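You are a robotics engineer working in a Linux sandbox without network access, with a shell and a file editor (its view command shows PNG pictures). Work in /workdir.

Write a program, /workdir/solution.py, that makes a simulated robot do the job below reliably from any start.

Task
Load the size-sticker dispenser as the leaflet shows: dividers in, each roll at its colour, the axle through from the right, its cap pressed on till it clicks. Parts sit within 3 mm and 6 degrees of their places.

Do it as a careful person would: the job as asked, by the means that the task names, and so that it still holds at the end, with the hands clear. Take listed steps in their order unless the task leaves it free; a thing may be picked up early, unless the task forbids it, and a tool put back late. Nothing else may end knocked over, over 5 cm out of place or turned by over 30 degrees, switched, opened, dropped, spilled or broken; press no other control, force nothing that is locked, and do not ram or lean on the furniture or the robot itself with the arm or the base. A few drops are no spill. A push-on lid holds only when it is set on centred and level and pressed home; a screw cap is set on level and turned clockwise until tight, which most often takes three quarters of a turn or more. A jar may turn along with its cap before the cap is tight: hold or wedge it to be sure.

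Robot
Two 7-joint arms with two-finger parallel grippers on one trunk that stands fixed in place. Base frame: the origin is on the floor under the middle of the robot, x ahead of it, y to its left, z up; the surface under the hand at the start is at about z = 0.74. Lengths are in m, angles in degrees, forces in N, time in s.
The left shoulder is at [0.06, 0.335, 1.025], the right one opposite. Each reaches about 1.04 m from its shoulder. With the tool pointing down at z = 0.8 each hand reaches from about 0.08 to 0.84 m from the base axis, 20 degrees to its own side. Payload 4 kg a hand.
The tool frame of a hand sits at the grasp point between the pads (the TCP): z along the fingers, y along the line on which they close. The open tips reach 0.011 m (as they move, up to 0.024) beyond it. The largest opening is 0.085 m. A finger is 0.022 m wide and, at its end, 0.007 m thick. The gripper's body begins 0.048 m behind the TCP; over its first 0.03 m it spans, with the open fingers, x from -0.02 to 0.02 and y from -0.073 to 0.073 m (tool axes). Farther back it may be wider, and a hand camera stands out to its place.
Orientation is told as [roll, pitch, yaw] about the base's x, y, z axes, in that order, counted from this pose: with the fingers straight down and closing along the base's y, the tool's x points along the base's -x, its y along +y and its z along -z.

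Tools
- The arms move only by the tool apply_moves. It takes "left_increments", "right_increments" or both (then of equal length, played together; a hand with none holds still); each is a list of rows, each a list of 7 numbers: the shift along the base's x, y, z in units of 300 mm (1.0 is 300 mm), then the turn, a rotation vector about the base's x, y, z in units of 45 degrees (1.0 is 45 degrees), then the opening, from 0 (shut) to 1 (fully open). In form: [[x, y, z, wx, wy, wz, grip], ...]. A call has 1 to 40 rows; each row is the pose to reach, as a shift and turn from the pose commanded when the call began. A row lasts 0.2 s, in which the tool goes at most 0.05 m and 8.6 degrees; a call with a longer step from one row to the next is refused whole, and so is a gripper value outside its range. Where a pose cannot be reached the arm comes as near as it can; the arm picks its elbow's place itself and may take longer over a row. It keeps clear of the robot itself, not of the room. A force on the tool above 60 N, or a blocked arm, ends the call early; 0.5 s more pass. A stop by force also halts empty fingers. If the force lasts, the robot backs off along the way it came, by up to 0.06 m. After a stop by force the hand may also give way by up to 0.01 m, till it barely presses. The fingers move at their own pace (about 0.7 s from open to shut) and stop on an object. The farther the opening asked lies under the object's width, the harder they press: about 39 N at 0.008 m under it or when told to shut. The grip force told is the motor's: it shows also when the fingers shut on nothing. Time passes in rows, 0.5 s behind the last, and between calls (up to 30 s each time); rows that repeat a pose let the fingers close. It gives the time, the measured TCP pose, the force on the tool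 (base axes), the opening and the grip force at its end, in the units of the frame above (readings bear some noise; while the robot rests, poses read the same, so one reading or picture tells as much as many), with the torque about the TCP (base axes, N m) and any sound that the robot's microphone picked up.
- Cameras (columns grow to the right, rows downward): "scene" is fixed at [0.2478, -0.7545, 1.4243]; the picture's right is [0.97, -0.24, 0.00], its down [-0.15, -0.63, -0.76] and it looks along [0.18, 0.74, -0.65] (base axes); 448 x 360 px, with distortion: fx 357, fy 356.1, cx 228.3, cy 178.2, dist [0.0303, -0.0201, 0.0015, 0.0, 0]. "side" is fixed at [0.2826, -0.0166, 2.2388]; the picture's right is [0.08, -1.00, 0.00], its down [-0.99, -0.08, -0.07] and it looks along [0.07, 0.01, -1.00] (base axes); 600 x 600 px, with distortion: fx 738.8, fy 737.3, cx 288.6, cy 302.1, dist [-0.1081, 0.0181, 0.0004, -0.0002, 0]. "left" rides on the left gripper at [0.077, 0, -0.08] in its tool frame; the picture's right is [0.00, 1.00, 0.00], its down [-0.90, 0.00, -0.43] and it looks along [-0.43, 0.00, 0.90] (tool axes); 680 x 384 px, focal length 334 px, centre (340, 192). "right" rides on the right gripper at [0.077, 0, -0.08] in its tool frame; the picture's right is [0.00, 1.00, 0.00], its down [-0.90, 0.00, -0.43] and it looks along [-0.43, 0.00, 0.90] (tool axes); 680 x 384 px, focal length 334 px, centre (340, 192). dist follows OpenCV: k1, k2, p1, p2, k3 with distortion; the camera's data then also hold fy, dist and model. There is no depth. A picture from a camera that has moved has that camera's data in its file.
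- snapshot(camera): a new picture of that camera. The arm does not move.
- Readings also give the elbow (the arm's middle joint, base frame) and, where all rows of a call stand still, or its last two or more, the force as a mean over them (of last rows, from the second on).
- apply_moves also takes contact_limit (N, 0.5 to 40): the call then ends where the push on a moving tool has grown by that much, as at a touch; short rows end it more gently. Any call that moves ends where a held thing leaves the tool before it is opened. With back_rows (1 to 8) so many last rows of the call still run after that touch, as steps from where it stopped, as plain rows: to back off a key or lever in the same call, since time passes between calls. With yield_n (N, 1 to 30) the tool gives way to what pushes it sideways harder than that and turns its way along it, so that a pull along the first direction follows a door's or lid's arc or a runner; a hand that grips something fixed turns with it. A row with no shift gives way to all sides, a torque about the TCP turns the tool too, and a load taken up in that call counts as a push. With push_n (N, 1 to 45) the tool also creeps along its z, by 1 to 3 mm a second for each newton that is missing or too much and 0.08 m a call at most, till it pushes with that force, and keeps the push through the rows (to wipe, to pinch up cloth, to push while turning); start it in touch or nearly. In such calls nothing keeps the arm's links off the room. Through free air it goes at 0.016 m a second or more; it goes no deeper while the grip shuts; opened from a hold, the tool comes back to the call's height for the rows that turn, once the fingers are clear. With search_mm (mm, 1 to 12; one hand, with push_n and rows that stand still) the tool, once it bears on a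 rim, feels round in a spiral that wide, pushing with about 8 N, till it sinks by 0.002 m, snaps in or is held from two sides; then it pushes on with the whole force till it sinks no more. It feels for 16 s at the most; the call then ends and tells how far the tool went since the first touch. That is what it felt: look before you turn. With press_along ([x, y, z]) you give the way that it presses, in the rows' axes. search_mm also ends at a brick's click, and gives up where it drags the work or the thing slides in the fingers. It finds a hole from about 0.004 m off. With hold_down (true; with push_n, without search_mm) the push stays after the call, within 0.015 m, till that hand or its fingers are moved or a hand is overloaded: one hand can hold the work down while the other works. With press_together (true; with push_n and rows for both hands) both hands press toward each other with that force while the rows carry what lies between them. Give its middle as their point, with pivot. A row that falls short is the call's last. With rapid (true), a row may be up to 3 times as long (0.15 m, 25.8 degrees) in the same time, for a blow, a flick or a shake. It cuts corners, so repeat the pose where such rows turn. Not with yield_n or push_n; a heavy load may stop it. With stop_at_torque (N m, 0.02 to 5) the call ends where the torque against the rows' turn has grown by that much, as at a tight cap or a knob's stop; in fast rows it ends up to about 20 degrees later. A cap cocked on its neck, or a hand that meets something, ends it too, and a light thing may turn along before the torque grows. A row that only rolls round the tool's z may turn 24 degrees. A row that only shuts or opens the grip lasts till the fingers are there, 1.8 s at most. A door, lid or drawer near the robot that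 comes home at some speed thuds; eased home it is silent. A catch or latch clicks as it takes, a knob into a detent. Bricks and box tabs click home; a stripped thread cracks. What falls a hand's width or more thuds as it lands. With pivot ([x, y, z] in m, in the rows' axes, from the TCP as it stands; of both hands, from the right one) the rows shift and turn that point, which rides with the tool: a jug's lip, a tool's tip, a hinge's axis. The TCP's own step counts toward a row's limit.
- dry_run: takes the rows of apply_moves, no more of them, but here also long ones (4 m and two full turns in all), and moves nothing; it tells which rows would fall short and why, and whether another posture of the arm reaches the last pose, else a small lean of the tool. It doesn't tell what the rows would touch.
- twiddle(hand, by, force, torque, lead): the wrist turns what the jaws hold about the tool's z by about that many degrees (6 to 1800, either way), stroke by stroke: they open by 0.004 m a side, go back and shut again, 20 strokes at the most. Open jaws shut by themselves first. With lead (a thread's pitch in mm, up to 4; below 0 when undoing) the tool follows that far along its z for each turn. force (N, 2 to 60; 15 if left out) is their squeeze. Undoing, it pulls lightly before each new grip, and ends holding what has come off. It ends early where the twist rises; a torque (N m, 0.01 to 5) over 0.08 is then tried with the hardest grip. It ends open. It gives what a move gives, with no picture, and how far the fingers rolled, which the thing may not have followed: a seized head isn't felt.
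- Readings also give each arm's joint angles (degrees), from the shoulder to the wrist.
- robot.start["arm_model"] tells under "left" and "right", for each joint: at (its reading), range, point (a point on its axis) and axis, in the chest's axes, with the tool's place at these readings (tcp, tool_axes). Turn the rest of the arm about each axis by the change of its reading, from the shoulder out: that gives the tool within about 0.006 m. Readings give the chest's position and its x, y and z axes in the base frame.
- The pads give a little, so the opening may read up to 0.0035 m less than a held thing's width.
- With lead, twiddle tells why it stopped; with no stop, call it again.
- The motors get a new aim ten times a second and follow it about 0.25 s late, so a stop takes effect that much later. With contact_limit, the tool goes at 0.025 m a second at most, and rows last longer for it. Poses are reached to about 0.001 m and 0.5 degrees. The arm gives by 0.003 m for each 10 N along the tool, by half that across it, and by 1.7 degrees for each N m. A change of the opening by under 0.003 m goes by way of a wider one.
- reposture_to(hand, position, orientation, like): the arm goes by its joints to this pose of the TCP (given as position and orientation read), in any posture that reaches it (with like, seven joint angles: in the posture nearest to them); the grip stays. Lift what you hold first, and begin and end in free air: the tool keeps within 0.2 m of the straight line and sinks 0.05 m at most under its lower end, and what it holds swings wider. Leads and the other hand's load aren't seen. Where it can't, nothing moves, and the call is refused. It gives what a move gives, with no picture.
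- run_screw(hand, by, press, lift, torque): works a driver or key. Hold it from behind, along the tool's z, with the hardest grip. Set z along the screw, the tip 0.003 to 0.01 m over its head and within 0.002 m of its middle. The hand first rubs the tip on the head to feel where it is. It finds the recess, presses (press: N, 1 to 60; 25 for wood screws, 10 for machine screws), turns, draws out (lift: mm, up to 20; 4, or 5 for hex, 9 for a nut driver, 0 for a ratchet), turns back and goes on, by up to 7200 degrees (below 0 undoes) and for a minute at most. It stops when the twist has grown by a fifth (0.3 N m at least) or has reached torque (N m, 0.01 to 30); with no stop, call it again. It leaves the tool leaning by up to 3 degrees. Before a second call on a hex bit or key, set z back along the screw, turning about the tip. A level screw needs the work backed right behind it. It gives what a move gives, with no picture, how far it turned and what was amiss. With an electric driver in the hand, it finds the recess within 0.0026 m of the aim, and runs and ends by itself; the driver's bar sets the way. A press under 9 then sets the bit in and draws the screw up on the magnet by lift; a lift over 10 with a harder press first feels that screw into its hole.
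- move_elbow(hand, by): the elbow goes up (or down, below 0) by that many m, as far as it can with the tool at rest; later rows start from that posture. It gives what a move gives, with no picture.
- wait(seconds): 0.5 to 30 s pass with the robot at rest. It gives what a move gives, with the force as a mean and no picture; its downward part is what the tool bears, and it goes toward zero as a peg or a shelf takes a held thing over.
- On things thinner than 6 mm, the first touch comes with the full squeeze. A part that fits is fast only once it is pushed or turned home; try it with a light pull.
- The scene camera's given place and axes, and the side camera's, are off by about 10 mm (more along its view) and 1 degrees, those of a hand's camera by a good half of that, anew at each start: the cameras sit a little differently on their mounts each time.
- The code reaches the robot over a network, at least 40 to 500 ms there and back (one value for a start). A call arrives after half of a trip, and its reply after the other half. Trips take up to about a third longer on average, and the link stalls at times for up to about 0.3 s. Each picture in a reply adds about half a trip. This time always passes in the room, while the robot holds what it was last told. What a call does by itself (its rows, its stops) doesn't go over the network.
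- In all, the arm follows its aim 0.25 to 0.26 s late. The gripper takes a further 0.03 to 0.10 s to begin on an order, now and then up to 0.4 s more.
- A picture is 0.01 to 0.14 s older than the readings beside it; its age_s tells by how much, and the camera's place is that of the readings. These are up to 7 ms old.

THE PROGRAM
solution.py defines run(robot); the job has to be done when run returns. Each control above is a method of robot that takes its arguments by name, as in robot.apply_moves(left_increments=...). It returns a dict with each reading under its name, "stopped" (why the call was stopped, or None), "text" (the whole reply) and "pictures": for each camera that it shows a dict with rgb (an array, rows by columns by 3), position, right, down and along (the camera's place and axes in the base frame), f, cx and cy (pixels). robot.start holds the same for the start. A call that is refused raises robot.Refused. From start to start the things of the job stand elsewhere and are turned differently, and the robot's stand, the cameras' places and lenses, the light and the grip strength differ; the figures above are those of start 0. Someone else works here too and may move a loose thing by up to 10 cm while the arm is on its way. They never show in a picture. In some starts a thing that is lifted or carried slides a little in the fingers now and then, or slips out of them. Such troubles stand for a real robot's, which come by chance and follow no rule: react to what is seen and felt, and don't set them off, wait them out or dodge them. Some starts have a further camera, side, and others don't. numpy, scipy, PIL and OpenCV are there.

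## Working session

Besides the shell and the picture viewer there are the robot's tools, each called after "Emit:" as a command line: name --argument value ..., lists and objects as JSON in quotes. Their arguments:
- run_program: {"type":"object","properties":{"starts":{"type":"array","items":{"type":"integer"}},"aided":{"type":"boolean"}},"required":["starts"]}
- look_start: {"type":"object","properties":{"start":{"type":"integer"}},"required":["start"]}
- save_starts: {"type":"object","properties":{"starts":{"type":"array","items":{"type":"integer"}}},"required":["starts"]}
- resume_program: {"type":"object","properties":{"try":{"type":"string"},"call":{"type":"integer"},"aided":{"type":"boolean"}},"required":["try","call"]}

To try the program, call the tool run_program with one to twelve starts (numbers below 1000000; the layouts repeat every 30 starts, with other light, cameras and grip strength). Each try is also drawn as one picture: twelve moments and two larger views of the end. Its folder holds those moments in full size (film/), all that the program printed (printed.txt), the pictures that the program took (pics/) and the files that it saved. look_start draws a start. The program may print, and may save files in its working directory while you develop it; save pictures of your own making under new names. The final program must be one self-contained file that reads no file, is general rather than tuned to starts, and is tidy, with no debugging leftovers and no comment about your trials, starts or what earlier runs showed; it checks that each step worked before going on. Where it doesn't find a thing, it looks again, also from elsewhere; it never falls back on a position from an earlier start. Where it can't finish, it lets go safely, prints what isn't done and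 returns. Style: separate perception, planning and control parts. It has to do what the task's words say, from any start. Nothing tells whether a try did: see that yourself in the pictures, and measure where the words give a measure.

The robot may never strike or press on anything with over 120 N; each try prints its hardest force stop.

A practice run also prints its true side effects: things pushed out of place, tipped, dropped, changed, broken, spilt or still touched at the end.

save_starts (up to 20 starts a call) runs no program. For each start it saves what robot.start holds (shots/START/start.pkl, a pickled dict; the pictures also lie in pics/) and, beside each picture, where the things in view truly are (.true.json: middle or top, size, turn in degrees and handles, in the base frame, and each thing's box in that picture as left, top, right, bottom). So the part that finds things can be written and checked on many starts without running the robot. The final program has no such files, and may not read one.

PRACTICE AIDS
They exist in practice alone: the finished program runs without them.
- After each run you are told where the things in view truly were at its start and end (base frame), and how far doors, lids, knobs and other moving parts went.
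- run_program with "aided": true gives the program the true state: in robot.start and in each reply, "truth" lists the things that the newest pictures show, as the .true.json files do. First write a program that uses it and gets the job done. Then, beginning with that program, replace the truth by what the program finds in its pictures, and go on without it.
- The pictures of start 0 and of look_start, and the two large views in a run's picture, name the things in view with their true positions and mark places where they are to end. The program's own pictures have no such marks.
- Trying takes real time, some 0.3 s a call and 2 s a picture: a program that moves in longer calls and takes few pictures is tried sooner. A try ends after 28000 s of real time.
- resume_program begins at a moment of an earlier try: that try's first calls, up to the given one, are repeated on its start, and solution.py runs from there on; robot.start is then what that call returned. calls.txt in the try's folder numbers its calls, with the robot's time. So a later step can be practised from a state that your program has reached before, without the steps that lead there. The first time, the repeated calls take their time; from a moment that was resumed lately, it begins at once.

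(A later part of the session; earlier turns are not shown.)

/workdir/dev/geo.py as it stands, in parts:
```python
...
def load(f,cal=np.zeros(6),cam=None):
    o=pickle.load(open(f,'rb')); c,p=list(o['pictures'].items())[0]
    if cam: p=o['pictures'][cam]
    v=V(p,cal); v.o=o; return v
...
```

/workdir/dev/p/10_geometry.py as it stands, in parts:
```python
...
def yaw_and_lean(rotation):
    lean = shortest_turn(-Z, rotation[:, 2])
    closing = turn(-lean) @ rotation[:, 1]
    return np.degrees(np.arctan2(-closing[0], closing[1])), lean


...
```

Emit:
run_program --starts '[61,90,66,72,104,115,202,309]' --aided true

```text
start 61: the program crashed; ended at 39 s after 17 calls; force stops 0; side effects: none; picture: runs/016_start61/film.png
truly, at the start (base frame, m): red sticker roll middle [0.59, 0.01, 0.777], turned 0.0 degrees; yellow sticker roll middle [0.59, -0.6, 0.777], turned 0.0 degrees; green sticker roll middle [0.59, -0.46, 0.777], turned 0.0 degrees; blue sticker roll middle [0.59, 0.08, 0.777], turned 0.0 degrees; purple sticker roll middle [0.59, -0.53, 0.777], turned 0.0 degrees; orange sticker roll middle [0.59, -0.06, 0.777], turned 0.0 degrees; divider middle [0.43, 0.1, 0.788], turned -90.0 degrees; divider middle [0.43, 0.06, 0.788], turned -90.0 degrees; divider middle [0.43, 0.02, 0.788], turned -90.0 degrees; divider middle [0.43, -0.02, 0.788], turned -90.0 degrees; divider middle [0.43, -0.06, 0.788], turned -90.0 degrees; axle middle [0.429, -0.515, 0.767], turned -180.0 degrees; end cap middle [0.391, -0.2, 0.76], turned 0.0 degrees; sticker dispenser middle [0.531, -0.26, 0.779], turned -90.0 degrees; sticker kit board middle [0.49, -0.26, 0.755], turned -90.0 degrees; red heater lead middle [0.64, 0.32, 0.743]
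truly, at the end (base frame, m): red sticker roll middle [0.59, 0.01, 0.777], turned 0.0 degrees; yellow sticker roll middle [0.59, -0.6, 0.777], turned 0.0 degrees; green sticker roll middle [0.59, -0.46, 0.777], turned 0.0 degrees; blue sticker roll middle [0.59, 0.08, 0.777], turned 0.0 degrees; purple sticker roll middle [0.59, -0.53, 0.777], turned 0.0 degrees; orange sticker roll middle [0.59, -0.06, 0.777], turned 0.0 degrees; divider middle [0.43, 0.1, 0.788], turned -90.0 degrees; divider middle [0.43, 0.06, 0.788], turned -90.0 degrees; divider middle [0.43, 0.02, 0.788], turned -90.0 degrees; divider middle [0.43, -0.02, 0.788], turned -90.0 degrees; divider middle [0.43, -0.06, 0.788], turned -90.0 degrees; axle middle [0.429, -0.515, 0.767], turned -180.0 degrees; end cap middle [0.391, -0.2, 0.76], turned 0.0 degrees; sticker dispenser middle [0.531, -0.26, 0.779], turned -90.0 degrees; sticker kit board middle [0.49, -0.26, 0.755], turned -90.0 degrees; dispenser leaflet middle [0.809, -0.312, 0.873], turned -100.0 degrees
short cal (-0.08, 0, 0.2) [0.0262 0.     0.0207]
Traceback (most recent call last):
  File "solution.py", line 445, in run
    try: job(controls,rb,R,L,data,log)
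         ~~~^^^^^^^^^^^^^^^^^^^^^^^^^^
  File "solution.py", line 478, in job
    look(a,'cal',LB,off,yaw)
    ~~~~^^^^^^^^^^^^^^^^^^^^
  File "solution.py", line 459, in look
    P=look_pose(target,target+np.array(off),yaw); a.move((P,TRAVEL),(P,TRAVEL)); shot(a,tag)
                                                  ~~~~~~^^^^^^^^^^^^^^^^^^^^^^^
  File "solution.py", line 386, in move
    stopped = self.robot.play({self: batch}, **options)
  File "solution.py", line 310, in play
    self.readings = self.controls.apply_moves(**options)
                    ~~~~~~~~~~~~~~~~~~~~~~~~~^^^^^^^^^^^
Refused: row 1 steps farther than a row can; nothing moved

start 90: the program crashed; ended at 380 s after 235 calls; force stops 0; side effects: none; picture: runs/016_start90/film.png
truly, at the start (base frame, m): red sticker roll middle [0.49, 0.21, 0.777], turned 0.0 degrees; yellow sticker roll middle [0.49, -0.4, 0.777], turned 0.0 degrees; green sticker roll middle [0.49, -0.26, 0.777], turned 0.0 degrees; blue sticker roll middle [0.49, 0.28, 0.777], turned 0.0 degrees; purple sticker roll middle [0.49, -0.33, 0.777], turned 0.0 degrees; orange sticker roll middle [0.49, 0.14, 0.777], turned 0.0 degrees; divider middle [0.33, 0.3, 0.788], turned -90.0 degrees; divider middle [0.33, 0.26, 0.788], turned -90.0 degrees; divider middle [0.33, 0.22, 0.788], turned -90.0 degrees; divider middle [0.33, 0.18, 0.788], turned -90.0 degrees; divider middle [0.33, 0.14, 0.788], turned -90.0 degrees; axle middle [0.329, -0.315, 0.767], turned 180.0 degrees; end cap middle [0.291, 0.0, 0.76], turned 0.0 degrees; sticker dispenser middle [0.431, -0.06, 0.779], turned -90.0 degrees; red heater lead middle [0.54, 0.52, 0.743]; sticker kit board middle [0.39, -0.06, 0.755], turned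 -90.0 degrees
truly, at the end (base frame, m): red sticker roll middle [0.49, 0.21, 0.777], turned 0.0 degrees; yellow sticker roll middle [0.595, -0.08, 0.768], turned 10.0 degrees; green sticker roll middle [0.44, -0.044, 0.788], turned 0.0 degrees; blue sticker roll middle [0.49, 0.28, 0.777], turned 0.0 degrees; purple sticker roll middle [0.44, -0.107, 0.788], turned -180.0 degrees; orange sticker roll middle [0.49, 0.14, 0.777], turned 0.0 degrees; divider middle [0.44, 0.004, 0.796], turned -90.0 degrees; divider middle [0.391, 0.071, 0.773], turned -87.0 degrees; divider middle [0.339, 0.158, 0.773], turned -170.0 degrees; divider middle [0.354, 0.018, 0.756], turned 0.0 degrees; divider middle [0.44, -0.124, 0.796], turned -90.0 degrees; axle middle [0.432, -0.286, 0.757], turned 172.0 degrees; end cap middle [0.291, 0.0, 0.76], turned 0.0 degrees; sticker kit board middle [0.39, -0.06, 0.755], turned -90.0 degrees; sticker dispenser middle [0.431, -0.06, 0.779], turned -90.0 degrees
ose row 17 of 26 at [ 0.0625 -0.0536  0.1265] -> [(array([ 0.205, -0.02 ,  0.019]), 90, 10.0)]
   later [0. 0. 0.]
short pre green (-0.06, 0, 0.21) [0.0042 0.0036 0.0011]
green right height 9.5
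short pre blue (0.03, 0.06, 0.21) [ 0.0046 -0.1038  0.0279]
short pre blue (-0.06, 0, 0.21) [ 0.0058 -0.0087  0.0046]
NO GRIP blue 0.0002
short pre purple (-0.06, 0, 0.21) [0.0071 0.004  0.0029]
purple right height 9.5
short pre orange (0.03, 0.06, 0.21) [-0.032  -0.1018  0.0011]
short pre orange (0.03, -0.06, 0.21) [-0.0203  0.0113 -0.0061]
NO GRIP orange 0.0001
short pre axle (0.03, 0.06, 0.21) [0.0041 0.006  0.0207]
short pre axle (-0.06, 0, 0.21) [0.0477 0.0344 0.0374]
DROP axle on purpose row 8 of 13 at [ 0.0496 -0.3293  0.0865] -> [(array([ 0.042, -0.226,  0.008]), 92, 172.0)]
short drop axle (-0.06, 0, 0.21) [0.0194 0.0122 0.0078]
   later [0. 0. 0.]
short pre cap (0.03, 0.06, 0.21) [0.0312 0.0332 0.0066]
Traceback (most recent call last):
  File "solution.py", line 445, in run
    try: job(controls,rb,R,L,data,log)
         ~~~^^^^^^^^^^^^^^^^^^^^^^^^^^
  File "solution.py", line 536, in job
    r=do('cap','end cap',K@frame([0,0.13,0]),270,[0,0.003,0],0.007,0.0218,0.046,0,rng.random()<0.6)
  File "solution.py", line 490, in do
    c=place(P,centre); inspect(a,'pre '+name,P[:3,3])
                       ~~~~~~~^^^^^^^^^^^^^^^^^^^^^^^
  File "solution.py", line 487, in inspect
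    for off in [(0.03,0.06,0.21),(-0.06,0,0.21),(0.03,-0.06,0.21)]: look(a,tag,p,off)
                                                                    ~~~~^^^^^^^^^^^^^
  File "solution.py", line 459, in look
    P=look_pose(target,target+np.array(off),yaw); a.move((P,TRAVEL),(P,TRAVEL)); shot(a,tag)
                                                  ~~~~~~^^^^^^^^^^^^^^^^^^^^^^^
  File "solution.py", line 386, in move
    stopped = self.robot.play({self: batch}, **options)
  File "solution.py", line 310, in play
    self.readings = self.controls.apply_moves(**options)
                    ~~~~~~~~~~~~~~~~~~~~~~~~~^^^^^^^^^^^
Refused: row 1 steps farther than a row can; nothing moved

start 66: the program crashed; ended at 441 s after 213 calls; force stops 0; side effects: none; picture: runs/016_start66/film.png
truly, at the start (base frame, m): red sticker roll middle [0.59, 0.16, 0.777], turned 0.0 degrees; yellow sticker roll middle [0.59, -0.45, 0.777], turned 0.0 degrees; green sticker roll middle [0.59, -0.31, 0.777], turned 0.0 degrees; blue sticker roll middle [0.59, 0.23, 0.777], turned 0.0 degrees; purple sticker roll middle [0.59, -0.38, 0.777], turned 0.0 degrees; orange sticker roll middle [0.59, 0.09, 0.777], turned 0.0 degrees; divider middle [0.43, 0.25, 0.788], turned -90.0 degrees; divider middle [0.43, 0.21, 0.788], turned -90.0 degrees; divider middle [0.43, 0.17, 0.788], turned -90.0 degrees; divider middle [0.43, 0.13, 0.788], turned -90.0 degrees; divider middle [0.43, 0.09, 0.788], turned -90.0 degrees; axle middle [0.429, -0.365, 0.767], turned -180.0 degrees; end cap middle [0.391, -0.05, 0.76], turned 0.0 degrees; sticker kit board middle [0.49, -0.11, 0.755], turned -90.0 degrees; sticker dispenser middle [0.531, -0.11, 0.779], turned -90.0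 degrees; red heater lead middle [0.64, 0.47, 0.743]
truly, at the end (base frame, m): red sticker roll middle [0.54, -0.029, 0.788], turned 0.0 degrees; yellow sticker roll middle [0.54, -0.062, 0.788], turned -180.0 degrees; green sticker roll middle [0.583, -0.243, 0.777], turned 44.0 degrees; blue sticker roll middle [0.59, 0.23, 0.777], turned 0.0 degrees; purple sticker roll middle [0.573, -0.3, 0.782], turned -180.0 degrees; orange sticker roll middle [0.59, 0.09, 0.777], turned 0.0 degrees; divider middle [0.54, -0.046, 0.796], turned -90.0 degrees; divider middle [0.519, 0.017, 0.779], turned -70.0 degrees; divider middle [0.54, -0.11, 0.796], turned -90.0 degrees; divider middle [0.541, -0.142, 0.796], turned -90.0 degrees; divider middle [0.541, -0.174, 0.796], turned -90.0 degrees; axle middle [0.429, -0.365, 0.767], turned -180.0 degrees; end cap middle [0.391, -0.05, 0.76], turned 0.0 degrees; sticker dispenser middle [0.531, -0.11, 0.779], turned -90.0 degrees; sticker kit board middle [0.49, -0.11, 0.755], turned -90.0 degrees; dispenser leaflet middle [0.809, -0.064, 0.873], turned -80.0 degrees
div0 right height 0.4
div1 right height -0.3
div2 right height -0.1
DROP div3 on purpose row 13 of 21 at [0.0264 0.0923 0.1414] -> [(array([0.02 , 0.103, 0.039]), 8, -90.0)]
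   later [0. 0. 0.]
short pre div4 (-0.06, 0, 0.21) [0.0223 0.0139 0.0097]
div4 left height -0.1
red left height 9.4
yellow right height 9.7
DROP green on purpose row 10 of 21 at [ 0.0761 -0.0963  0.1161] -> [(array([ 0.084, -0.118,  0.028]), 90, -178.0)]
   later [0. 0. 0.]
NO GRIP blue 0.0
DROP purple on purpose row 5 of 19 at [ 0.0685 -0.129   0.041 ] -> [(array([ 0.083, -0.19 ,  0.033]), 90, -180.0)]
   later [0. 0. 0.]
short pre orange (0.03, 0.06, 0.21) [-0.0018 -0.0583  0.0003]
NO GRIP orange 0.0001
Traceback (most recent call last):
  File "solution.py", line 445, in run
    try: job(controls,rb,R,L,data,log)
         ~~~^^^^^^^^^^^^^^^^^^^^^^^^^^
  File "solution.py", line 533, in job
    r=do('axle','axle',K@frame([0,-HALF_SPAN-AXLE_LENGTH-0.008,0]),270,[0,-0.012,0],0.014,0.0218,0.05,0,rng.random()<0.5)
  File "solution.py", line 490, in do
    c=place(P,centre); inspect(a,'pre '+name,P[:3,3])
                       ~~~~~~~^^^^^^^^^^^^^^^^^^^^^^^
  File "solution.py", line 487, in inspect
    for off in [(0.03,0.06,0.21),(-0.06,0,0.21),(0.03,-0.06,0.21)]: look(a,tag,p,off)
                                                                    ~~~~^^^^^^^^^^^^^
  File "solution.py", line 459, in look
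    P=look_pose(target,target+np.array(off),yaw); a.move((P,TRAVEL),(P,TRAVEL)); shot(a,tag)
                                                  ~~~~~~^^^^^^^^^^^^^^^^^^^^^^^
  File "solution.py", line 392, in move
    raise Setback(f"the {self.side} arm was stopped: {stopped}")
<run_path>.Setback: the right arm was stopped: stopped in row 5 (right hand): the arm was blocked (hand on the other arm); the commanded pose is now the measured one

start 72: the program ran to its end; ended at 505 s after 288 calls; force stops 0; side effects: none; picture: runs/016_start72/film.png
truly, at the start (base frame, m): red sticker roll middle [0.49, 0.01, 0.777], turned 0.0 degrees; yellow sticker roll middle [0.49, -0.6, 0.777], turned 0.0 degrees; green sticker roll middle [0.49, -0.46, 0.777], turned 0.0 degrees; blue sticker roll middle [0.49, 0.08, 0.777], turned 0.0 degrees; purple sticker roll middle [0.49, -0.53, 0.777], turned 0.0 degrees; orange sticker roll middle [0.49, -0.06, 0.777], turned 0.0 degrees; divider middle [0.33, 0.1, 0.788], turned -90.0 degrees; divider middle [0.33, 0.06, 0.788], turned -90.0 degrees; divider middle [0.33, 0.02, 0.788], turned -90.0 degrees; divider middle [0.33, -0.02, 0.788], turned -90.0 degrees; divider middle [0.33, -0.06, 0.788], turned -90.0 degrees; axle middle [0.329, -0.515, 0.767], turned -180.0 degrees; end cap middle [0.291, -0.2, 0.76], turned 0.0 degrees; red heater lead middle [0.54, 0.32, 0.743]; sticker dispenser middle [0.431, -0.26, 0.779], turned -90.0 degrees; red heater plug middle [0.644, 0.296, 0.747], turned -90.0 degrees
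truly, at the end (base frame, m): red sticker roll middle [0.44, -0.183, 0.788], turned -180.0 degrees; yellow sticker roll middle [0.44, -0.21, 0.788], turned -180.0 degrees; green sticker roll middle [0.44, -0.289, 0.788], turned 0.0 degrees; blue sticker roll middle [0.58, -0.264, 0.768], turned 2.0 degrees; purple sticker roll middle [0.44, -0.313, 0.841], turned 92.0 degrees; orange sticker roll middle [0.578, -0.212, 0.771], turned -9.0 degrees; divider middle [0.332, 0.053, 0.773], turned -137.0 degrees; divider middle [0.44, -0.228, 0.796], turned -90.0 degrees; divider middle [0.44, -0.26, 0.796], turned -90.0 degrees; divider middle [0.376, -0.13, 0.758], turned -53.0 degrees; divider middle [0.44, -0.325, 0.796], turned -90.0 degrees; axle middle [0.388, -0.501, 0.757], turned 169.0 degrees; end cap middle [0.321, -0.196, 0.76], turned 31.0 degrees; sticker dispenser middle [0.431, -0.26, 0.779], turned -90.0 degrees; sticker kit board middle [0.39, -0.26, 0.755], turned -90.0 degrees; white probe lead middle [0.54, 0.42, 0.743]
short cal (-0.08, 0, 0.2) [ 0.039  -0.0003  0.0292]
short cal (0, -0.11, 0.19) [-0.0001  0.0543  0.0134]
short cal (-0.08, 0, 0.2) [0.007  0.0004 0.0049]
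short cal (-0.02, -0.08, 0.22) [-0.0003  0.0056 -0.0009]
div0 right height 7.1
DROP div1 on purpose row 6 of 21 at [-0.0091  0.1126  0.1019] -> [(array([-0.008,  0.13 ,  0.022]), 58, -44.0)]
   later [0. 0. 0.]
div2 right height 6.6
div3 right height -0.7
DROP div4 on purpose row 2 of 21 at [-0.0383  0.3005  0.1025] -> [(array([-0.058,  0.313,  0.024]), 90, -139.0), (array([-0.014,  0.13 ,  0.009]), 80, -53.0)]
   later [0. 0. 0.]
DROP red on purpose row 16 of 17 at [0.0497 0.0803 0.1274] -> [(array([0.05 , 0.077, 0.039]), 90, -180.0)]
   later [0. 0. 0.]
yellow right height 9.7
DROP green on purpose row 17 of 21 at [0.0501 0.0157 0.1277] -> [(array([ 0.05 , -0.029,  0.039]), 90, 0.0)]
short drop green (-0.06, 0, 0.21) [0.0137 0.0089 0.0063]
   later [0. 0. 0.]
blue right height 56.4
blue right height 56.2
blue right height 56.3
purple right height 56.8
purple right height 56.8
purple right height 56.5
DROP orange on purpose row 12 of 21 at [0.0676 0.0222 0.1277] -> [(array([0.188, 0.048, 0.022]), 93, -9.0)]
   later [0. 0. 0.]
DROP axle on purpose row 5 of 13 at [ 0.041  -0.3308  0.0625] -> [(array([-0.002, -0.241,  0.008]), 92, 169.0)]
short drop axle (-0.06, 0, 0.21) [0.0245 0.0152 0.0118]
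   later [0. 0. 0.]
DROP cap on purpose row 1 of 16 at [-0.0466  0.0873  0.0411] -> [(array([-0.069,  0.064,  0.011]), 90, 31.0)]
short drop cap (-0.06, 0, 0.21) [0.0223 0.0132 0.0104]
short drop cap (0.03, -0.06, 0.21) [-0.0249  0.045  -0.0106]
   later [0. 0. 0.]

start 104: the program crashed; ended at 403 s after 223 calls; force stops 0; side effects: none; picture: runs/016_start104/film.png
truly, at the start (base frame, m): red sticker roll middle [0.54, 0.21, 0.777], turned 0.0 degrees; yellow sticker roll middle [0.54, -0.4, 0.777], turned 0.0 degrees; green sticker roll middle [0.54, -0.26, 0.777], turned 0.0 degrees; blue sticker roll middle [0.54, 0.28, 0.777], turned 0.0 degrees; purple sticker roll middle [0.54, -0.33, 0.777], turned 0.0 degrees; orange sticker roll middle [0.54, 0.14, 0.777], turned 0.0 degrees; divider middle [0.38, 0.3, 0.788], turned -90.0 degrees; divider middle [0.38, 0.26, 0.788], turned -90.0 degrees; divider middle [0.38, 0.22, 0.788], turned -90.0 degrees; divider middle [0.38, 0.18, 0.788], turned -90.0 degrees; divider middle [0.38, 0.14, 0.788], turned -90.0 degrees; axle middle [0.379, -0.315, 0.767], turned 180.0 degrees; end cap middle [0.341, 0.0, 0.76], turned 0.0 degrees; red heater lead middle [0.59, 0.52, 0.743]; white probe lead middle [0.59, 0.619, 0.743]; sticker kit board middle [0.44, -0.06, 0.755], turned -90.0 degrees
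truly, at the end (base frame, m): red sticker roll middle [0.481, 0.052, 0.788], turned -175.0 degrees; yellow sticker roll middle [0.484, 0.016, 0.788], turned -175.0 degrees; green sticker roll middle [0.532, -0.158, 0.761], turned 139.0 degrees; blue sticker roll middle [0.54, 0.28, 0.777], turned 0.0 degrees; purple sticker roll middle [0.495, -0.107, 0.788], turned -175.0 degrees; orange sticker roll middle [0.54, 0.14, 0.777], turned 0.0 degrees; divider middle [0.483, 0.035, 0.796], turned -85.0 degrees; divider middle [0.457, 0.073, 0.787], turned -77.0 degrees; divider middle [0.488, -0.029, 0.796], turned -85.0 degrees; divider middle [0.491, -0.061, 0.796], turned -85.0 degrees; divider middle [0.494, -0.092, 0.796], turned -85.0 degrees; axle middle [0.379, -0.315, 0.767], turned 180.0 degrees; end cap middle [0.341, 0.0, 0.76], turned 0.0 degrees; sticker dispenser middle [0.479, -0.029, 0.779], turned -85.0 degrees; sticker kit board middle [0.44, -0.06, 0.755], turned -90.0 degrees; dispenser leaflet middle [0.762, -0.053, 0.873], turned -93.0 degrees
div0 right height -0.6
div1 right height -1.0
short pre div2 (-0.06, 0, 0.21) [0.0352 0.0232 0.0122]
div2 left height 0.3
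short pre div3 (-0.06, 0, 0.21) [0.0327 0.022  0.0139]
DROP div3 on purpose row 13 of 21 at [0.0265 0.0926 0.143 ] -> [(array([0.02 , 0.105, 0.038]), 13, -90.0)]
   later [0. 0. 0.]
short pre div4 (-0.06, 0, 0.21) [0.0314 0.0197 0.0133]
div4 left height -0.3
red left height 48.1
red left height 9.4
DROP yellow on purpose row 25 of 26 at [0.0506 0.0483 0.128 ] -> [(array([0.05 , 0.045, 0.039]), 90, -180.0)]
   later [0. 0. 0.]
DROP green on purpose row 12 of 21 at [ 0.071  -0.0773  0.1274] -> [(array([ 0.091, -0.152,  0.015]), 175, 158.0)]
   later [0. 0. 0.]
NO GRIP blue 0.0001
purple right height 23.2
purple right height 20.8
purple right height 32.7
short pre orange (0.03, 0.06, 0.21) [-0.0361 -0.1183  0.0017]
short pre orange (-0.06, 0, 0.21) [ 0.0113 -0.0852  0.0219]
short pre orange (0.03, -0.06, 0.21) [-0.0354 -0.0531  0.0008]
NO GRIP orange 0.0002
Traceback (most recent call last):
  File "solution.py", line 445, in run
    try: job(controls,rb,R,L,data,log)
         ~~~^^^^^^^^^^^^^^^^^^^^^^^^^^
  File "solution.py", line 533, in job
    r=do('axle','axle',K@frame([0,-HALF_SPAN-AXLE_LENGTH-0.008,0]),270,[0,-0.012,0],0.014,0.0218,0.05,0,rng.random()<0.5)
  File "solution.py", line 490, in do
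    c=place(P,centre); inspect(a,'pre '+name,P[:3,3])
                       ~~~~~~~^^^^^^^^^^^^^^^^^^^^^^^
  File "solution.py", line 487, in inspect
    for off in [(0.03,0.06,0.21),(-0.06,0,0.21),(0.03,-0.06,0.21)]: look(a,tag,p,off)
                                                                    ~~~~^^^^^^^^^^^^^
  File "solution.py", line 459, in look
    P=look_pose(target,target+np.array(off),yaw); a.move((P,TRAVEL),(P,TRAVEL)); shot(a,tag)
                                                  ~~~~~~^^^^^^^^^^^^^^^^^^^^^^^
  File "solution.py", line 392, in move
    raise Setback(f"the {self.side} arm was stopped: {stopped}")
<run_path>.Setback: the right arm was stopped: stopped in row 5 (right hand): the arm was blocked (hand on the other arm); the commanded pose is now the measured one

start 115: the program ran to its end; ended at 507 s after 262 calls; force stops 0; side effects: none; picture: runs/016_start115/film.png
truly, at the start (base frame, m): red sticker roll middle [0.54, 0.11, 0.777], turned 0.0 degrees; yellow sticker roll middle [0.54, -0.5, 0.777], turned 0.0 degrees; green sticker roll middle [0.54, -0.36, 0.777], turned 0.0 degrees; blue sticker roll middle [0.54, 0.18, 0.777], turned 0.0 degrees; purple sticker roll middle [0.54, -0.43, 0.777], turned 0.0 degrees; orange sticker roll middle [0.54, 0.04, 0.777], turned 0.0 degrees; divider middle [0.38, 0.2, 0.788], turned -90.0 degrees; divider middle [0.38, 0.16, 0.788], turned -90.0 degrees; divider middle [0.38, 0.12, 0.788], turned -90.0 degrees; divider middle [0.38, 0.08, 0.788], turned -90.0 degrees; divider middle [0.38, 0.04, 0.788], turned -90.0 degrees; axle middle [0.379, -0.415, 0.767], turned -180.0 degrees; end cap middle [0.341, -0.1, 0.76], turned 0.0 degrees; sticker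 dispenser middle [0.481, -0.16, 0.779], turned -90.0 degrees; sticker kit board middle [0.44, -0.16, 0.755], turned -90.0 degrees; red heater lead middle [0.59, 0.42, 0.743]
truly, at the end (base frame, m): red sticker roll middle [0.49, -0.08, 0.788], turned 180.0 degrees; yellow sticker roll middle [0.49, -0.111, 0.788], turned 180.0 degrees; green sticker roll middle [0.655, -0.268, 0.771], turned 147.0 degrees; blue sticker roll middle [0.617, -0.181, 0.76], turned 67.0 degrees; purple sticker roll middle [0.49, -0.207, 0.788], turned 180.0 degrees; orange sticker roll middle [0.49, -0.239, 0.788], turned 0.0 degrees; divider middle [0.49, -0.096, 0.796], turned -90.0 degrees; divider middle [0.489, -0.128, 0.796], turned -90.0 degrees; divider middle [0.484, -0.161, 0.804], turned -90.0 degrees; divider middle [0.49, -0.192, 0.796], turned -90.0 degrees; divider middle [0.49, -0.224, 0.796], turned -90.0 degrees; axle middle [0.49, -0.374, 0.76], turned -179.0 degrees; end cap middle [0.489, -0.029, 0.76], turned 177.0 degrees; sticker dispenser middle [0.481, -0.16, 0.779], turned -90.0 degrees; sticker kit board middle [0.44, -0.16, 0.755], turned -90.0 degrees; red heater lead middle [0.59, 0.42, 0.743]
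short cal (-0.08, 0, 0.2) [ 0.0191 -0.0005  0.0152]
short cal (0, -0.11, 0.19) [-0.0203  0.0553 -0.0008]
div0 right height -0.7
div1 right height 0.1
DROP div2 on purpose row 18 of 20 at [ 0.0494 -0.0004  0.1107] -> [(array([0.044, 0.   , 0.055]), 14, -90.0)]
   later [0. 0. 0.]
div3 right height 3.2
div4 right height 0.7
DROP red on purpose row 16 of 17 at [0.0478 0.081  0.1273] -> [(array([0.05 , 0.079, 0.039]), 90, -180.0)]
   later [0. 0. 0.]
yellow right height 9.7
DROP green on purpose row 15 of 21 at [ 0.0598 -0.021   0.1278] -> [(array([ 0.215, -0.108,  0.022]), 120, 147.0)]
   later [0. 0. 0.]
short pre blue (0.03, 0.06, 0.21) [ 0.0379 -0.1799 -0.0024]
short pre blue (-0.06, 0, 0.21) [ 0.0842 -0.1477  0.0187]
short pre blue (0.03, -0.06, 0.21) [ 0.0365 -0.1145 -0.0031]
DROP blue on purpose row 21 of 26 at [0.0535 0.0031 0.1271] -> [(array([ 0.177, -0.021,  0.011]), 16, 67.0)]
   later [0. 0. 0.]
purple right height 9.6
short pre orange (0.03, 0.06, 0.21) [-0.0103 -0.0308 -0.0005]
orange right height 9.7
short pre axle (-0.06, 0, 0.21) [0.0317 0.0209 0.0141]
True [-0.      0.0067 -0.0003]
short pre cap (0.03, -0.06, 0.21) [-0.0042  0.0032 -0.0011]

start 202: the program ran to its end; ended at 457 s after 251 calls; force stops 0; side effects: none; picture: runs/016_start202/film.png
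truly, at the start (base frame, m): red sticker roll middle [0.59, 0.11, 0.777], turned 0.0 degrees; yellow sticker roll middle [0.59, -0.5, 0.777], turned 0.0 degrees; green sticker roll middle [0.59, -0.36, 0.777], turned 0.0 degrees; blue sticker roll middle [0.59, 0.18, 0.777], turned 0.0 degrees; purple sticker roll middle [0.59, -0.43, 0.777], turned 0.0 degrees; orange sticker roll middle [0.59, 0.04, 0.777], turned 0.0 degrees; divider middle [0.43, 0.2, 0.788], turned -90.0 degrees; divider middle [0.43, 0.16, 0.788], turned -90.0 degrees; divider middle [0.43, 0.12, 0.788], turned -90.0 degrees; divider middle [0.43, 0.08, 0.788], turned -90.0 degrees; divider middle [0.43, 0.04, 0.788], turned -90.0 degrees; axle middle [0.429, -0.415, 0.767], turned -180.0 degrees; end cap middle [0.391, -0.1, 0.76], turned 0.0 degrees; sticker dispenser middle [0.531, -0.16, 0.779], turned -90.0 degrees; sticker kit board middle [0.49, -0.16, 0.755], turned -90.0 degrees; red heater lead middle [0.64, 0.42, 0.743]
truly, at the end (base frame, m): red sticker roll middle [0.348, -0.013, 0.777], turned 1.0 degrees; yellow sticker roll middle [0.54, -0.112, 0.788], turned -180.0 degrees; green sticker roll middle [0.54, -0.144, 0.788], turned -180.0 degrees; blue sticker roll middle [0.59, 0.18, 0.777], turned 0.0 degrees; purple sticker roll middle [0.591, -0.379, 0.777], turned -180.0 degrees; orange sticker roll middle [0.589, 0.047, 0.778], turned -80.0 degrees; divider middle [0.554, 0.002, 0.754], turned -106.0 degrees; divider middle [0.541, -0.128, 0.796], turned -90.0 degrees; divider middle [0.501, -0.037, 0.788], turned -90.0 degrees; divider middle [0.54, -0.192, 0.796], turned -90.0 degrees; divider middle [0.539, -0.224, 0.796], turned -90.0 degrees; axle middle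 [0.54, -0.163, 0.787], turned 180.0 degrees; end cap middle [0.452, -0.061, 0.76], turned 166.0 degrees; sticker dispenser middle [0.531, -0.16, 0.779], turned -90.0 degrees; sticker kit board middle [0.49, -0.16, 0.755], turned -90.0 degrees; red heater lead middle [0.64, 0.42, 0.743]
short cal (-0.08, 0, 0.2) [0.0087 0.0003 0.0066]
div0 right height 0.8
div1 right height -0.1
DROP div2 on purpose row 11 of 20 at [0.0204 0.0782 0.1429] -> [(array([0.004, 0.118, 0.039]), 0, -89.0)]
   later [0. 0. 0.]
div3 right height -0.3
DROP div4 on purpose row 18 of 22 at [0.0505 0.0651 0.1268] -> [(array([0.062, 0.158, 0.005]), 86, -104.0), (array([0.002, 0.107, 0.037]), 21, -89.0)]
   later [0. 0. 0.]
DROP red on purpose row 11 of 18 at [0.0574 0.1087 0.1125] -> [(array([-0.142,  0.147,  0.028]), 90, 1.0)]
   later [0. 0. 0.]
yellow right height 9.6
green right height 9.6
short pre blue (0.03, 0.06, 0.21) [-0.0085 -0.0352 -0.0002]
NO GRIP blue 0.0
DROP purple on purpose row 3 of 19 at [ 0.0777 -0.1679  0.0422] -> [(array([ 0.099, -0.226,  0.029]), 95, 177.0)]
   later [0. 0. 0.]
MOVED orange [-0.001  0.005  0.001]
True [0.     0.2181 0.0001]
DROP cap on purpose row 6 of 16 at [-0.017   0.1022  0.0876] -> [(array([-0.038,  0.099,  0.011]), 90, 166.0)]
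   later [0. 0. 0.]

start 309: the program ran to its end; ended at 449 s after 255 calls; force stops 0; side effects: none; picture: runs/016_start309/film.png
truly, at the start (base frame, m): red sticker roll middle [0.49, 0.11, 0.777], turned 0.0 degrees; yellow sticker roll middle [0.49, -0.5, 0.777], turned 0.0 degrees; green sticker roll middle [0.49, -0.36, 0.777], turned 0.0 degrees; blue sticker roll middle [0.49, 0.18, 0.777], turned 0.0 degrees; purple sticker roll middle [0.49, -0.43, 0.777], turned 0.0 degrees; orange sticker roll middle [0.49, 0.04, 0.777], turned 0.0 degrees; divider middle [0.33, 0.2, 0.788], turned -90.0 degrees; divider middle [0.33, 0.16, 0.788], turned -90.0 degrees; divider middle [0.33, 0.12, 0.788], turned -90.0 degrees; divider middle [0.33, 0.08, 0.788], turned -90.0 degrees; divider middle [0.33, 0.04, 0.788], turned -90.0 degrees; axle middle [0.329, -0.415, 0.767], turned 180.0 degrees; end cap middle [0.291, -0.1, 0.76], turned 0.0 degrees; sticker dispenser middle [0.431, -0.16, 0.779], turned -90.0 degrees; sticker kit board middle [0.39, -0.16, 0.755], turned -90.0 degrees; dispenser leaflet middle [0.696, -0.169, 0.873], turned -86.0 degrees
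truly, at the end (base frame, m): red sticker roll middle [0.489, 0.08, 0.777], turned -179.0 degrees; yellow sticker roll middle [0.44, -0.111, 0.788], turned 0.0 degrees; green sticker roll middle [0.438, -0.134, 0.846], turned -86.0 degrees; blue sticker roll middle [0.49, 0.18, 0.777], turned 0.0 degrees; purple sticker roll middle [0.44, -0.208, 0.788], turned -180.0 degrees; orange sticker roll middle [0.49, 0.04, 0.777], turned 0.0 degrees; divider middle [0.44, -0.096, 0.796], turned -90.0 degrees; divider middle [0.44, -0.127, 0.796], turned -90.0 degrees; divider middle [0.441, -0.161, 0.796], turned -90.0 degrees; divider middle [0.343, 0.006, 0.773], turned 127.0 degrees; divider middle [0.44, -0.224, 0.796], turned -90.0 degrees; axle middle [0.365, -0.405, 0.757], turned 169.0 degrees; end cap middle [0.44, -0.028, 0.76], turned -1.0 degrees; sticker dispenser middle [0.431, -0.16, 0.779], turned -90.0 degrees; sticker kit board middle [0.39, -0.16, 0.755], turned -90.0 degrees; red heater lead middle [0.54, 0.42, 0.743]
short cal (-0.08, 0, 0.2) [0.0242 0.0006 0.019 ]
short cal (0, -0.11, 0.19) [-0.0147  0.0557  0.0032]
div0 right height 1.4
DROP div1 on purpose row 4 of 21 at [-0.0228  0.1484  0.1004] -> [(array([-0.047,  0.166,  0.024]), 90, 133.0)]
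   later [0. 0. 0.]
div2 right height -0.1
div3 right height 0.6
div4 right height -0.3
DROP red on purpose row 5 of 17 at [0.0883 0.223  0.1135] -> [(array([0.099, 0.24 , 0.028]), 90, -179.0)]
   later [0. 0. 0.]
yellow right height 76.5
yellow right height 9.2
short pre green (-0.06, 0, 0.21) [0.0122 0.0083 0.006 ]
DROP green on purpose row 20 of 21 at [0.0487 0.0162 0.1264] -> [(array([0.048, 0.026, 0.097]), 30, -86.0)]
short drop green (0.03, 0.06, 0.21) [ 0.0045 -0.0025 -0.0055]
   later [0. 0. 0.]
short pre blue (0.03, 0.06, 0.21) [-0.0292 -0.2285  0.043 ]
short pre blue (-0.06, 0, 0.21) [ 0.0181 -0.1975  0.0641]
short pre blue (0.03, -0.06, 0.21) [-0.028  -0.1652  0.0433]
NO GRIP blue 0.0
short pre purple (-0.06, 0, 0.21) [0.0075 0.0029 0.003 ]
purple right height 9.4
short pre orange (0.03, 0.06, 0.21) [-0.045  -0.1584  0.0024]
short pre orange (-0.06, 0, 0.21) [ 0.0038 -0.1261  0.0238]
NO GRIP orange 0.0
short pre axle (0.03, 0.06, 0.21) [ 0.0049  0.0295 -0.0005]
short pre axle (-0.06, 0, 0.21) [0.0517 0.0598 0.0207]
DROP axle on purpose row 4 of 13 at [ 0.0229 -0.3382  0.0639] -> [(array([-0.025, -0.245,  0.008]), 92, 169.0)]
short drop axle (-0.06, 0, 0.21) [0.0426 0.03   0.0203]
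   later [0. 0. 0.]
```

View /workdir/runs/016_start66/film.png

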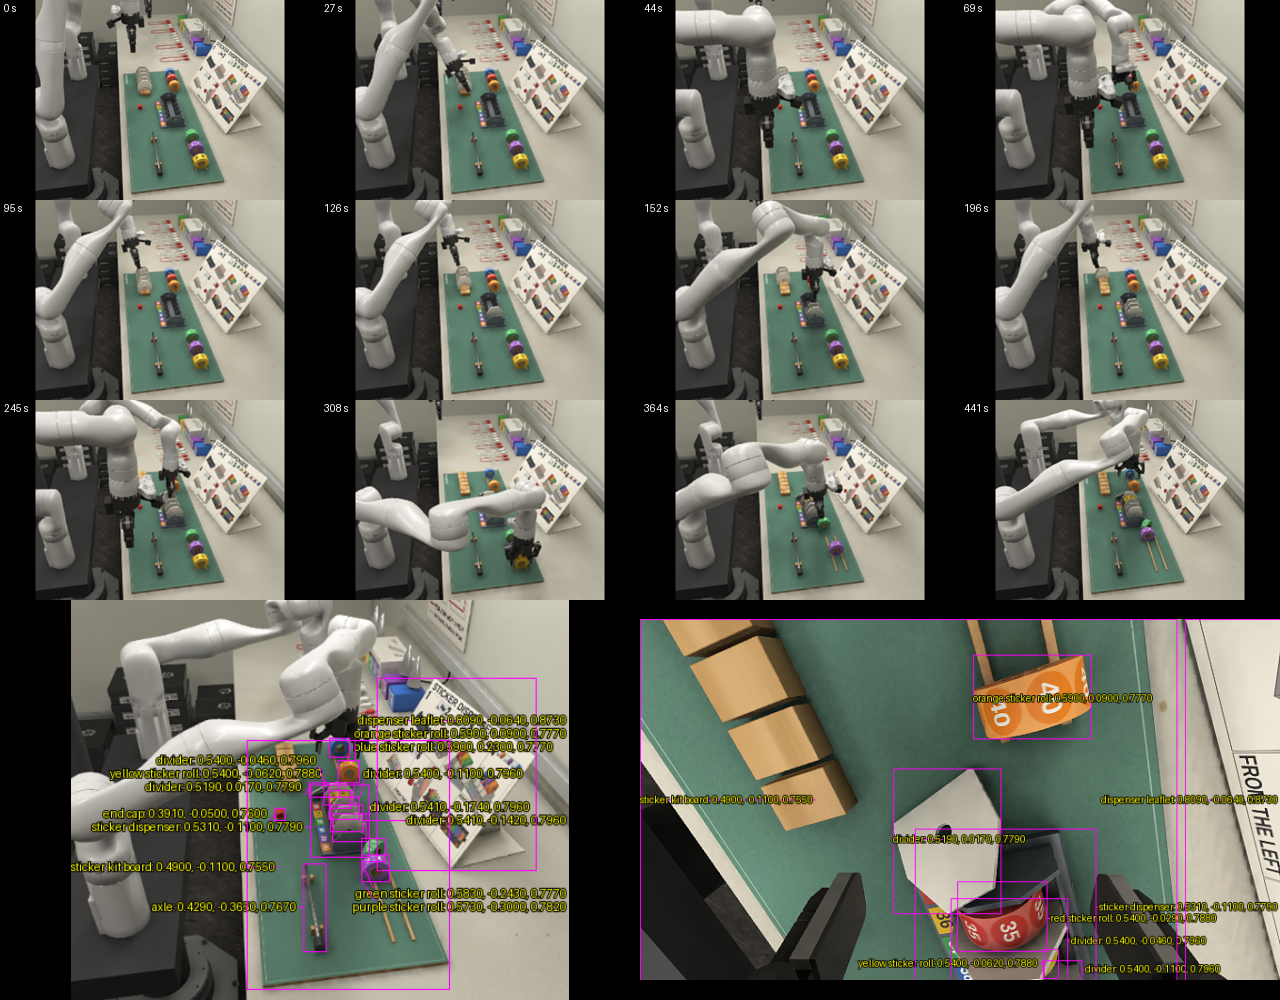

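```bash
cd /workdir && python3 - <<'E'
import pickle,numpy as np,solution as s
np.set_printoptions(precision=3,suppress=True,linewidth=200)
for st in (66,309):
    d,_=pickle.load(open(f'runs/016_start{st}/data.pkl','rb'))
    print(st,len(d))
    for x in d:
        if 'blue' in x['tag'] or 'orange' in x['tag'] or x['tag']=='cal': print(x['tag'],x['side'],x['tool'][:3,3],*s.yaw_and_lean(x['tool'][:3,:3]))
E
```

```text
66 72
cal right [ 0.437 -0.11   0.877] 179.7838035301843 [ -0.166 -18.4     0.   ]
cal right [ 0.399 -0.11   0.846] -179.82661235957633 [  0.288 -40.299   0.   ]
cal right [ 0.439 -0.166  0.862] 169.7880421022677 [ 27.38  -19.438   0.   ]
cal right [ 0.427 -0.068  0.88 ] -172.84573315553533 [-18.239 -23.968   0.   ]
cal right [ 0.485 -0.11   0.89 ] -90.40384020007944 [-2.199  0.215  0.   ]
cal right [ 0.485 -0.11   0.89 ] 90.09781799168414 [ 2.5   -0.096  0.   ]
cal left [ 0.438 -0.111  0.875] 179.76760703634702 [ -0.268 -18.399   0.   ]
cal left [ 0.399 -0.11   0.847] -179.7369911313363 [  0.104 -40.6     0.   ]
cal left [ 0.438 -0.053  0.862] -170.00087249688676 [-27.547 -19.358   0.   ]
cal left [ 0.426 -0.152  0.879] 173.50731464003417 [ 18.326 -23.725   0.   ]
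cal left [ 0.485 -0.11   0.89 ] -90.19423969257235 [-2.201 -0.292  0.   ]
cal left [ 0.484 -0.111  0.89 ] 89.89266876665141 [ 2.099 -0.404  0.   ]
pre blue left [0.559 0.262 0.899] -174.95184614555447 [-14.277 -10.708   0.   ]
pre blue left [0.511 0.23  0.877] 179.9447449829851 [ -0.471 -34.5     0.   ]
pre blue left [0.56  0.198 0.898] 174.70723464891594 [ 14.712 -10.923   0.   ]
pre orange right [0.558 0.063 0.899] -176.32192604506082 [-11.233 -10.513   0.   ]
pre orange right [0.512 0.09  0.877] -179.8 [  0.121 -34.8     0.   ]
pre orange right [0.559 0.058 0.899] 175.11806343027342 [ 14.569 -10.999   0.   ]
309 88
cal right [ 0.336 -0.16   0.876] 179.85087300674599 [ -0.338 -18.599   0.   ]
cal right [ 0.322 -0.159  0.865] 179.75309037848973 [ -0.299 -26.399   0.   ]
cal right [ 0.323 -0.16   0.865] 179.64072994481262 [  0.391 -26.403   0.   ]
cal right [ 0.328 -0.118  0.881] -173.04660355858076 [-18.207 -23.988   0.   ]
cal right [ 0.388 -0.161  0.888] -90.0 [-2.4 -0.   0. ]
cal right [ 0.385 -0.159  0.89 ] 90.10200739872089 [ 2.3    0.104 -0.   ]
cal left [ 0.337 -0.16   0.877] -179.96706947257087 [  0.204 -18.7     0.   ]
cal left [ 0.3   -0.161  0.848] -179.86330620396967 [  0.179 -40.3     0.   ]
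cal left [ 0.337 -0.102  0.864] -170.0161408581071 [-27.43 -19.43   0.  ]
cal left [ 0.326 -0.202  0.879] 173.3300300943761 [ 17.992 -23.634   0.   ]
cal left [ 0.387 -0.161  0.89 ] -90.09825449306423 [-2.    -0.097  0.   ]
cal left [ 0.386 -0.161  0.89 ] 89.79999999999998 [ 2.1   -0.007  0.   ]
pre blue right [ 0.43  -0.017  0.941] 178.53346983553854 [  3.069 -11.289   0.   ]
pre blue right [ 0.43  -0.018  0.942] 178.5432837292816 [  3.169 -11.291   0.   ]
pre blue right [ 0.431 -0.017  0.942] 178.5432837292816 [  3.169 -11.291   0.   ]
pre orange right [ 0.414 -0.087  0.901] -177.86978652315898 [ -5.804 -19.774   0.   ]
pre orange right [ 0.416 -0.086  0.901] -177.87590331291784 [ -5.8   -19.873   0.   ]
pre orange right [0.462 0.007 0.9  ] 174.6932675063058 [ 14.721 -10.826   0.   ]
```

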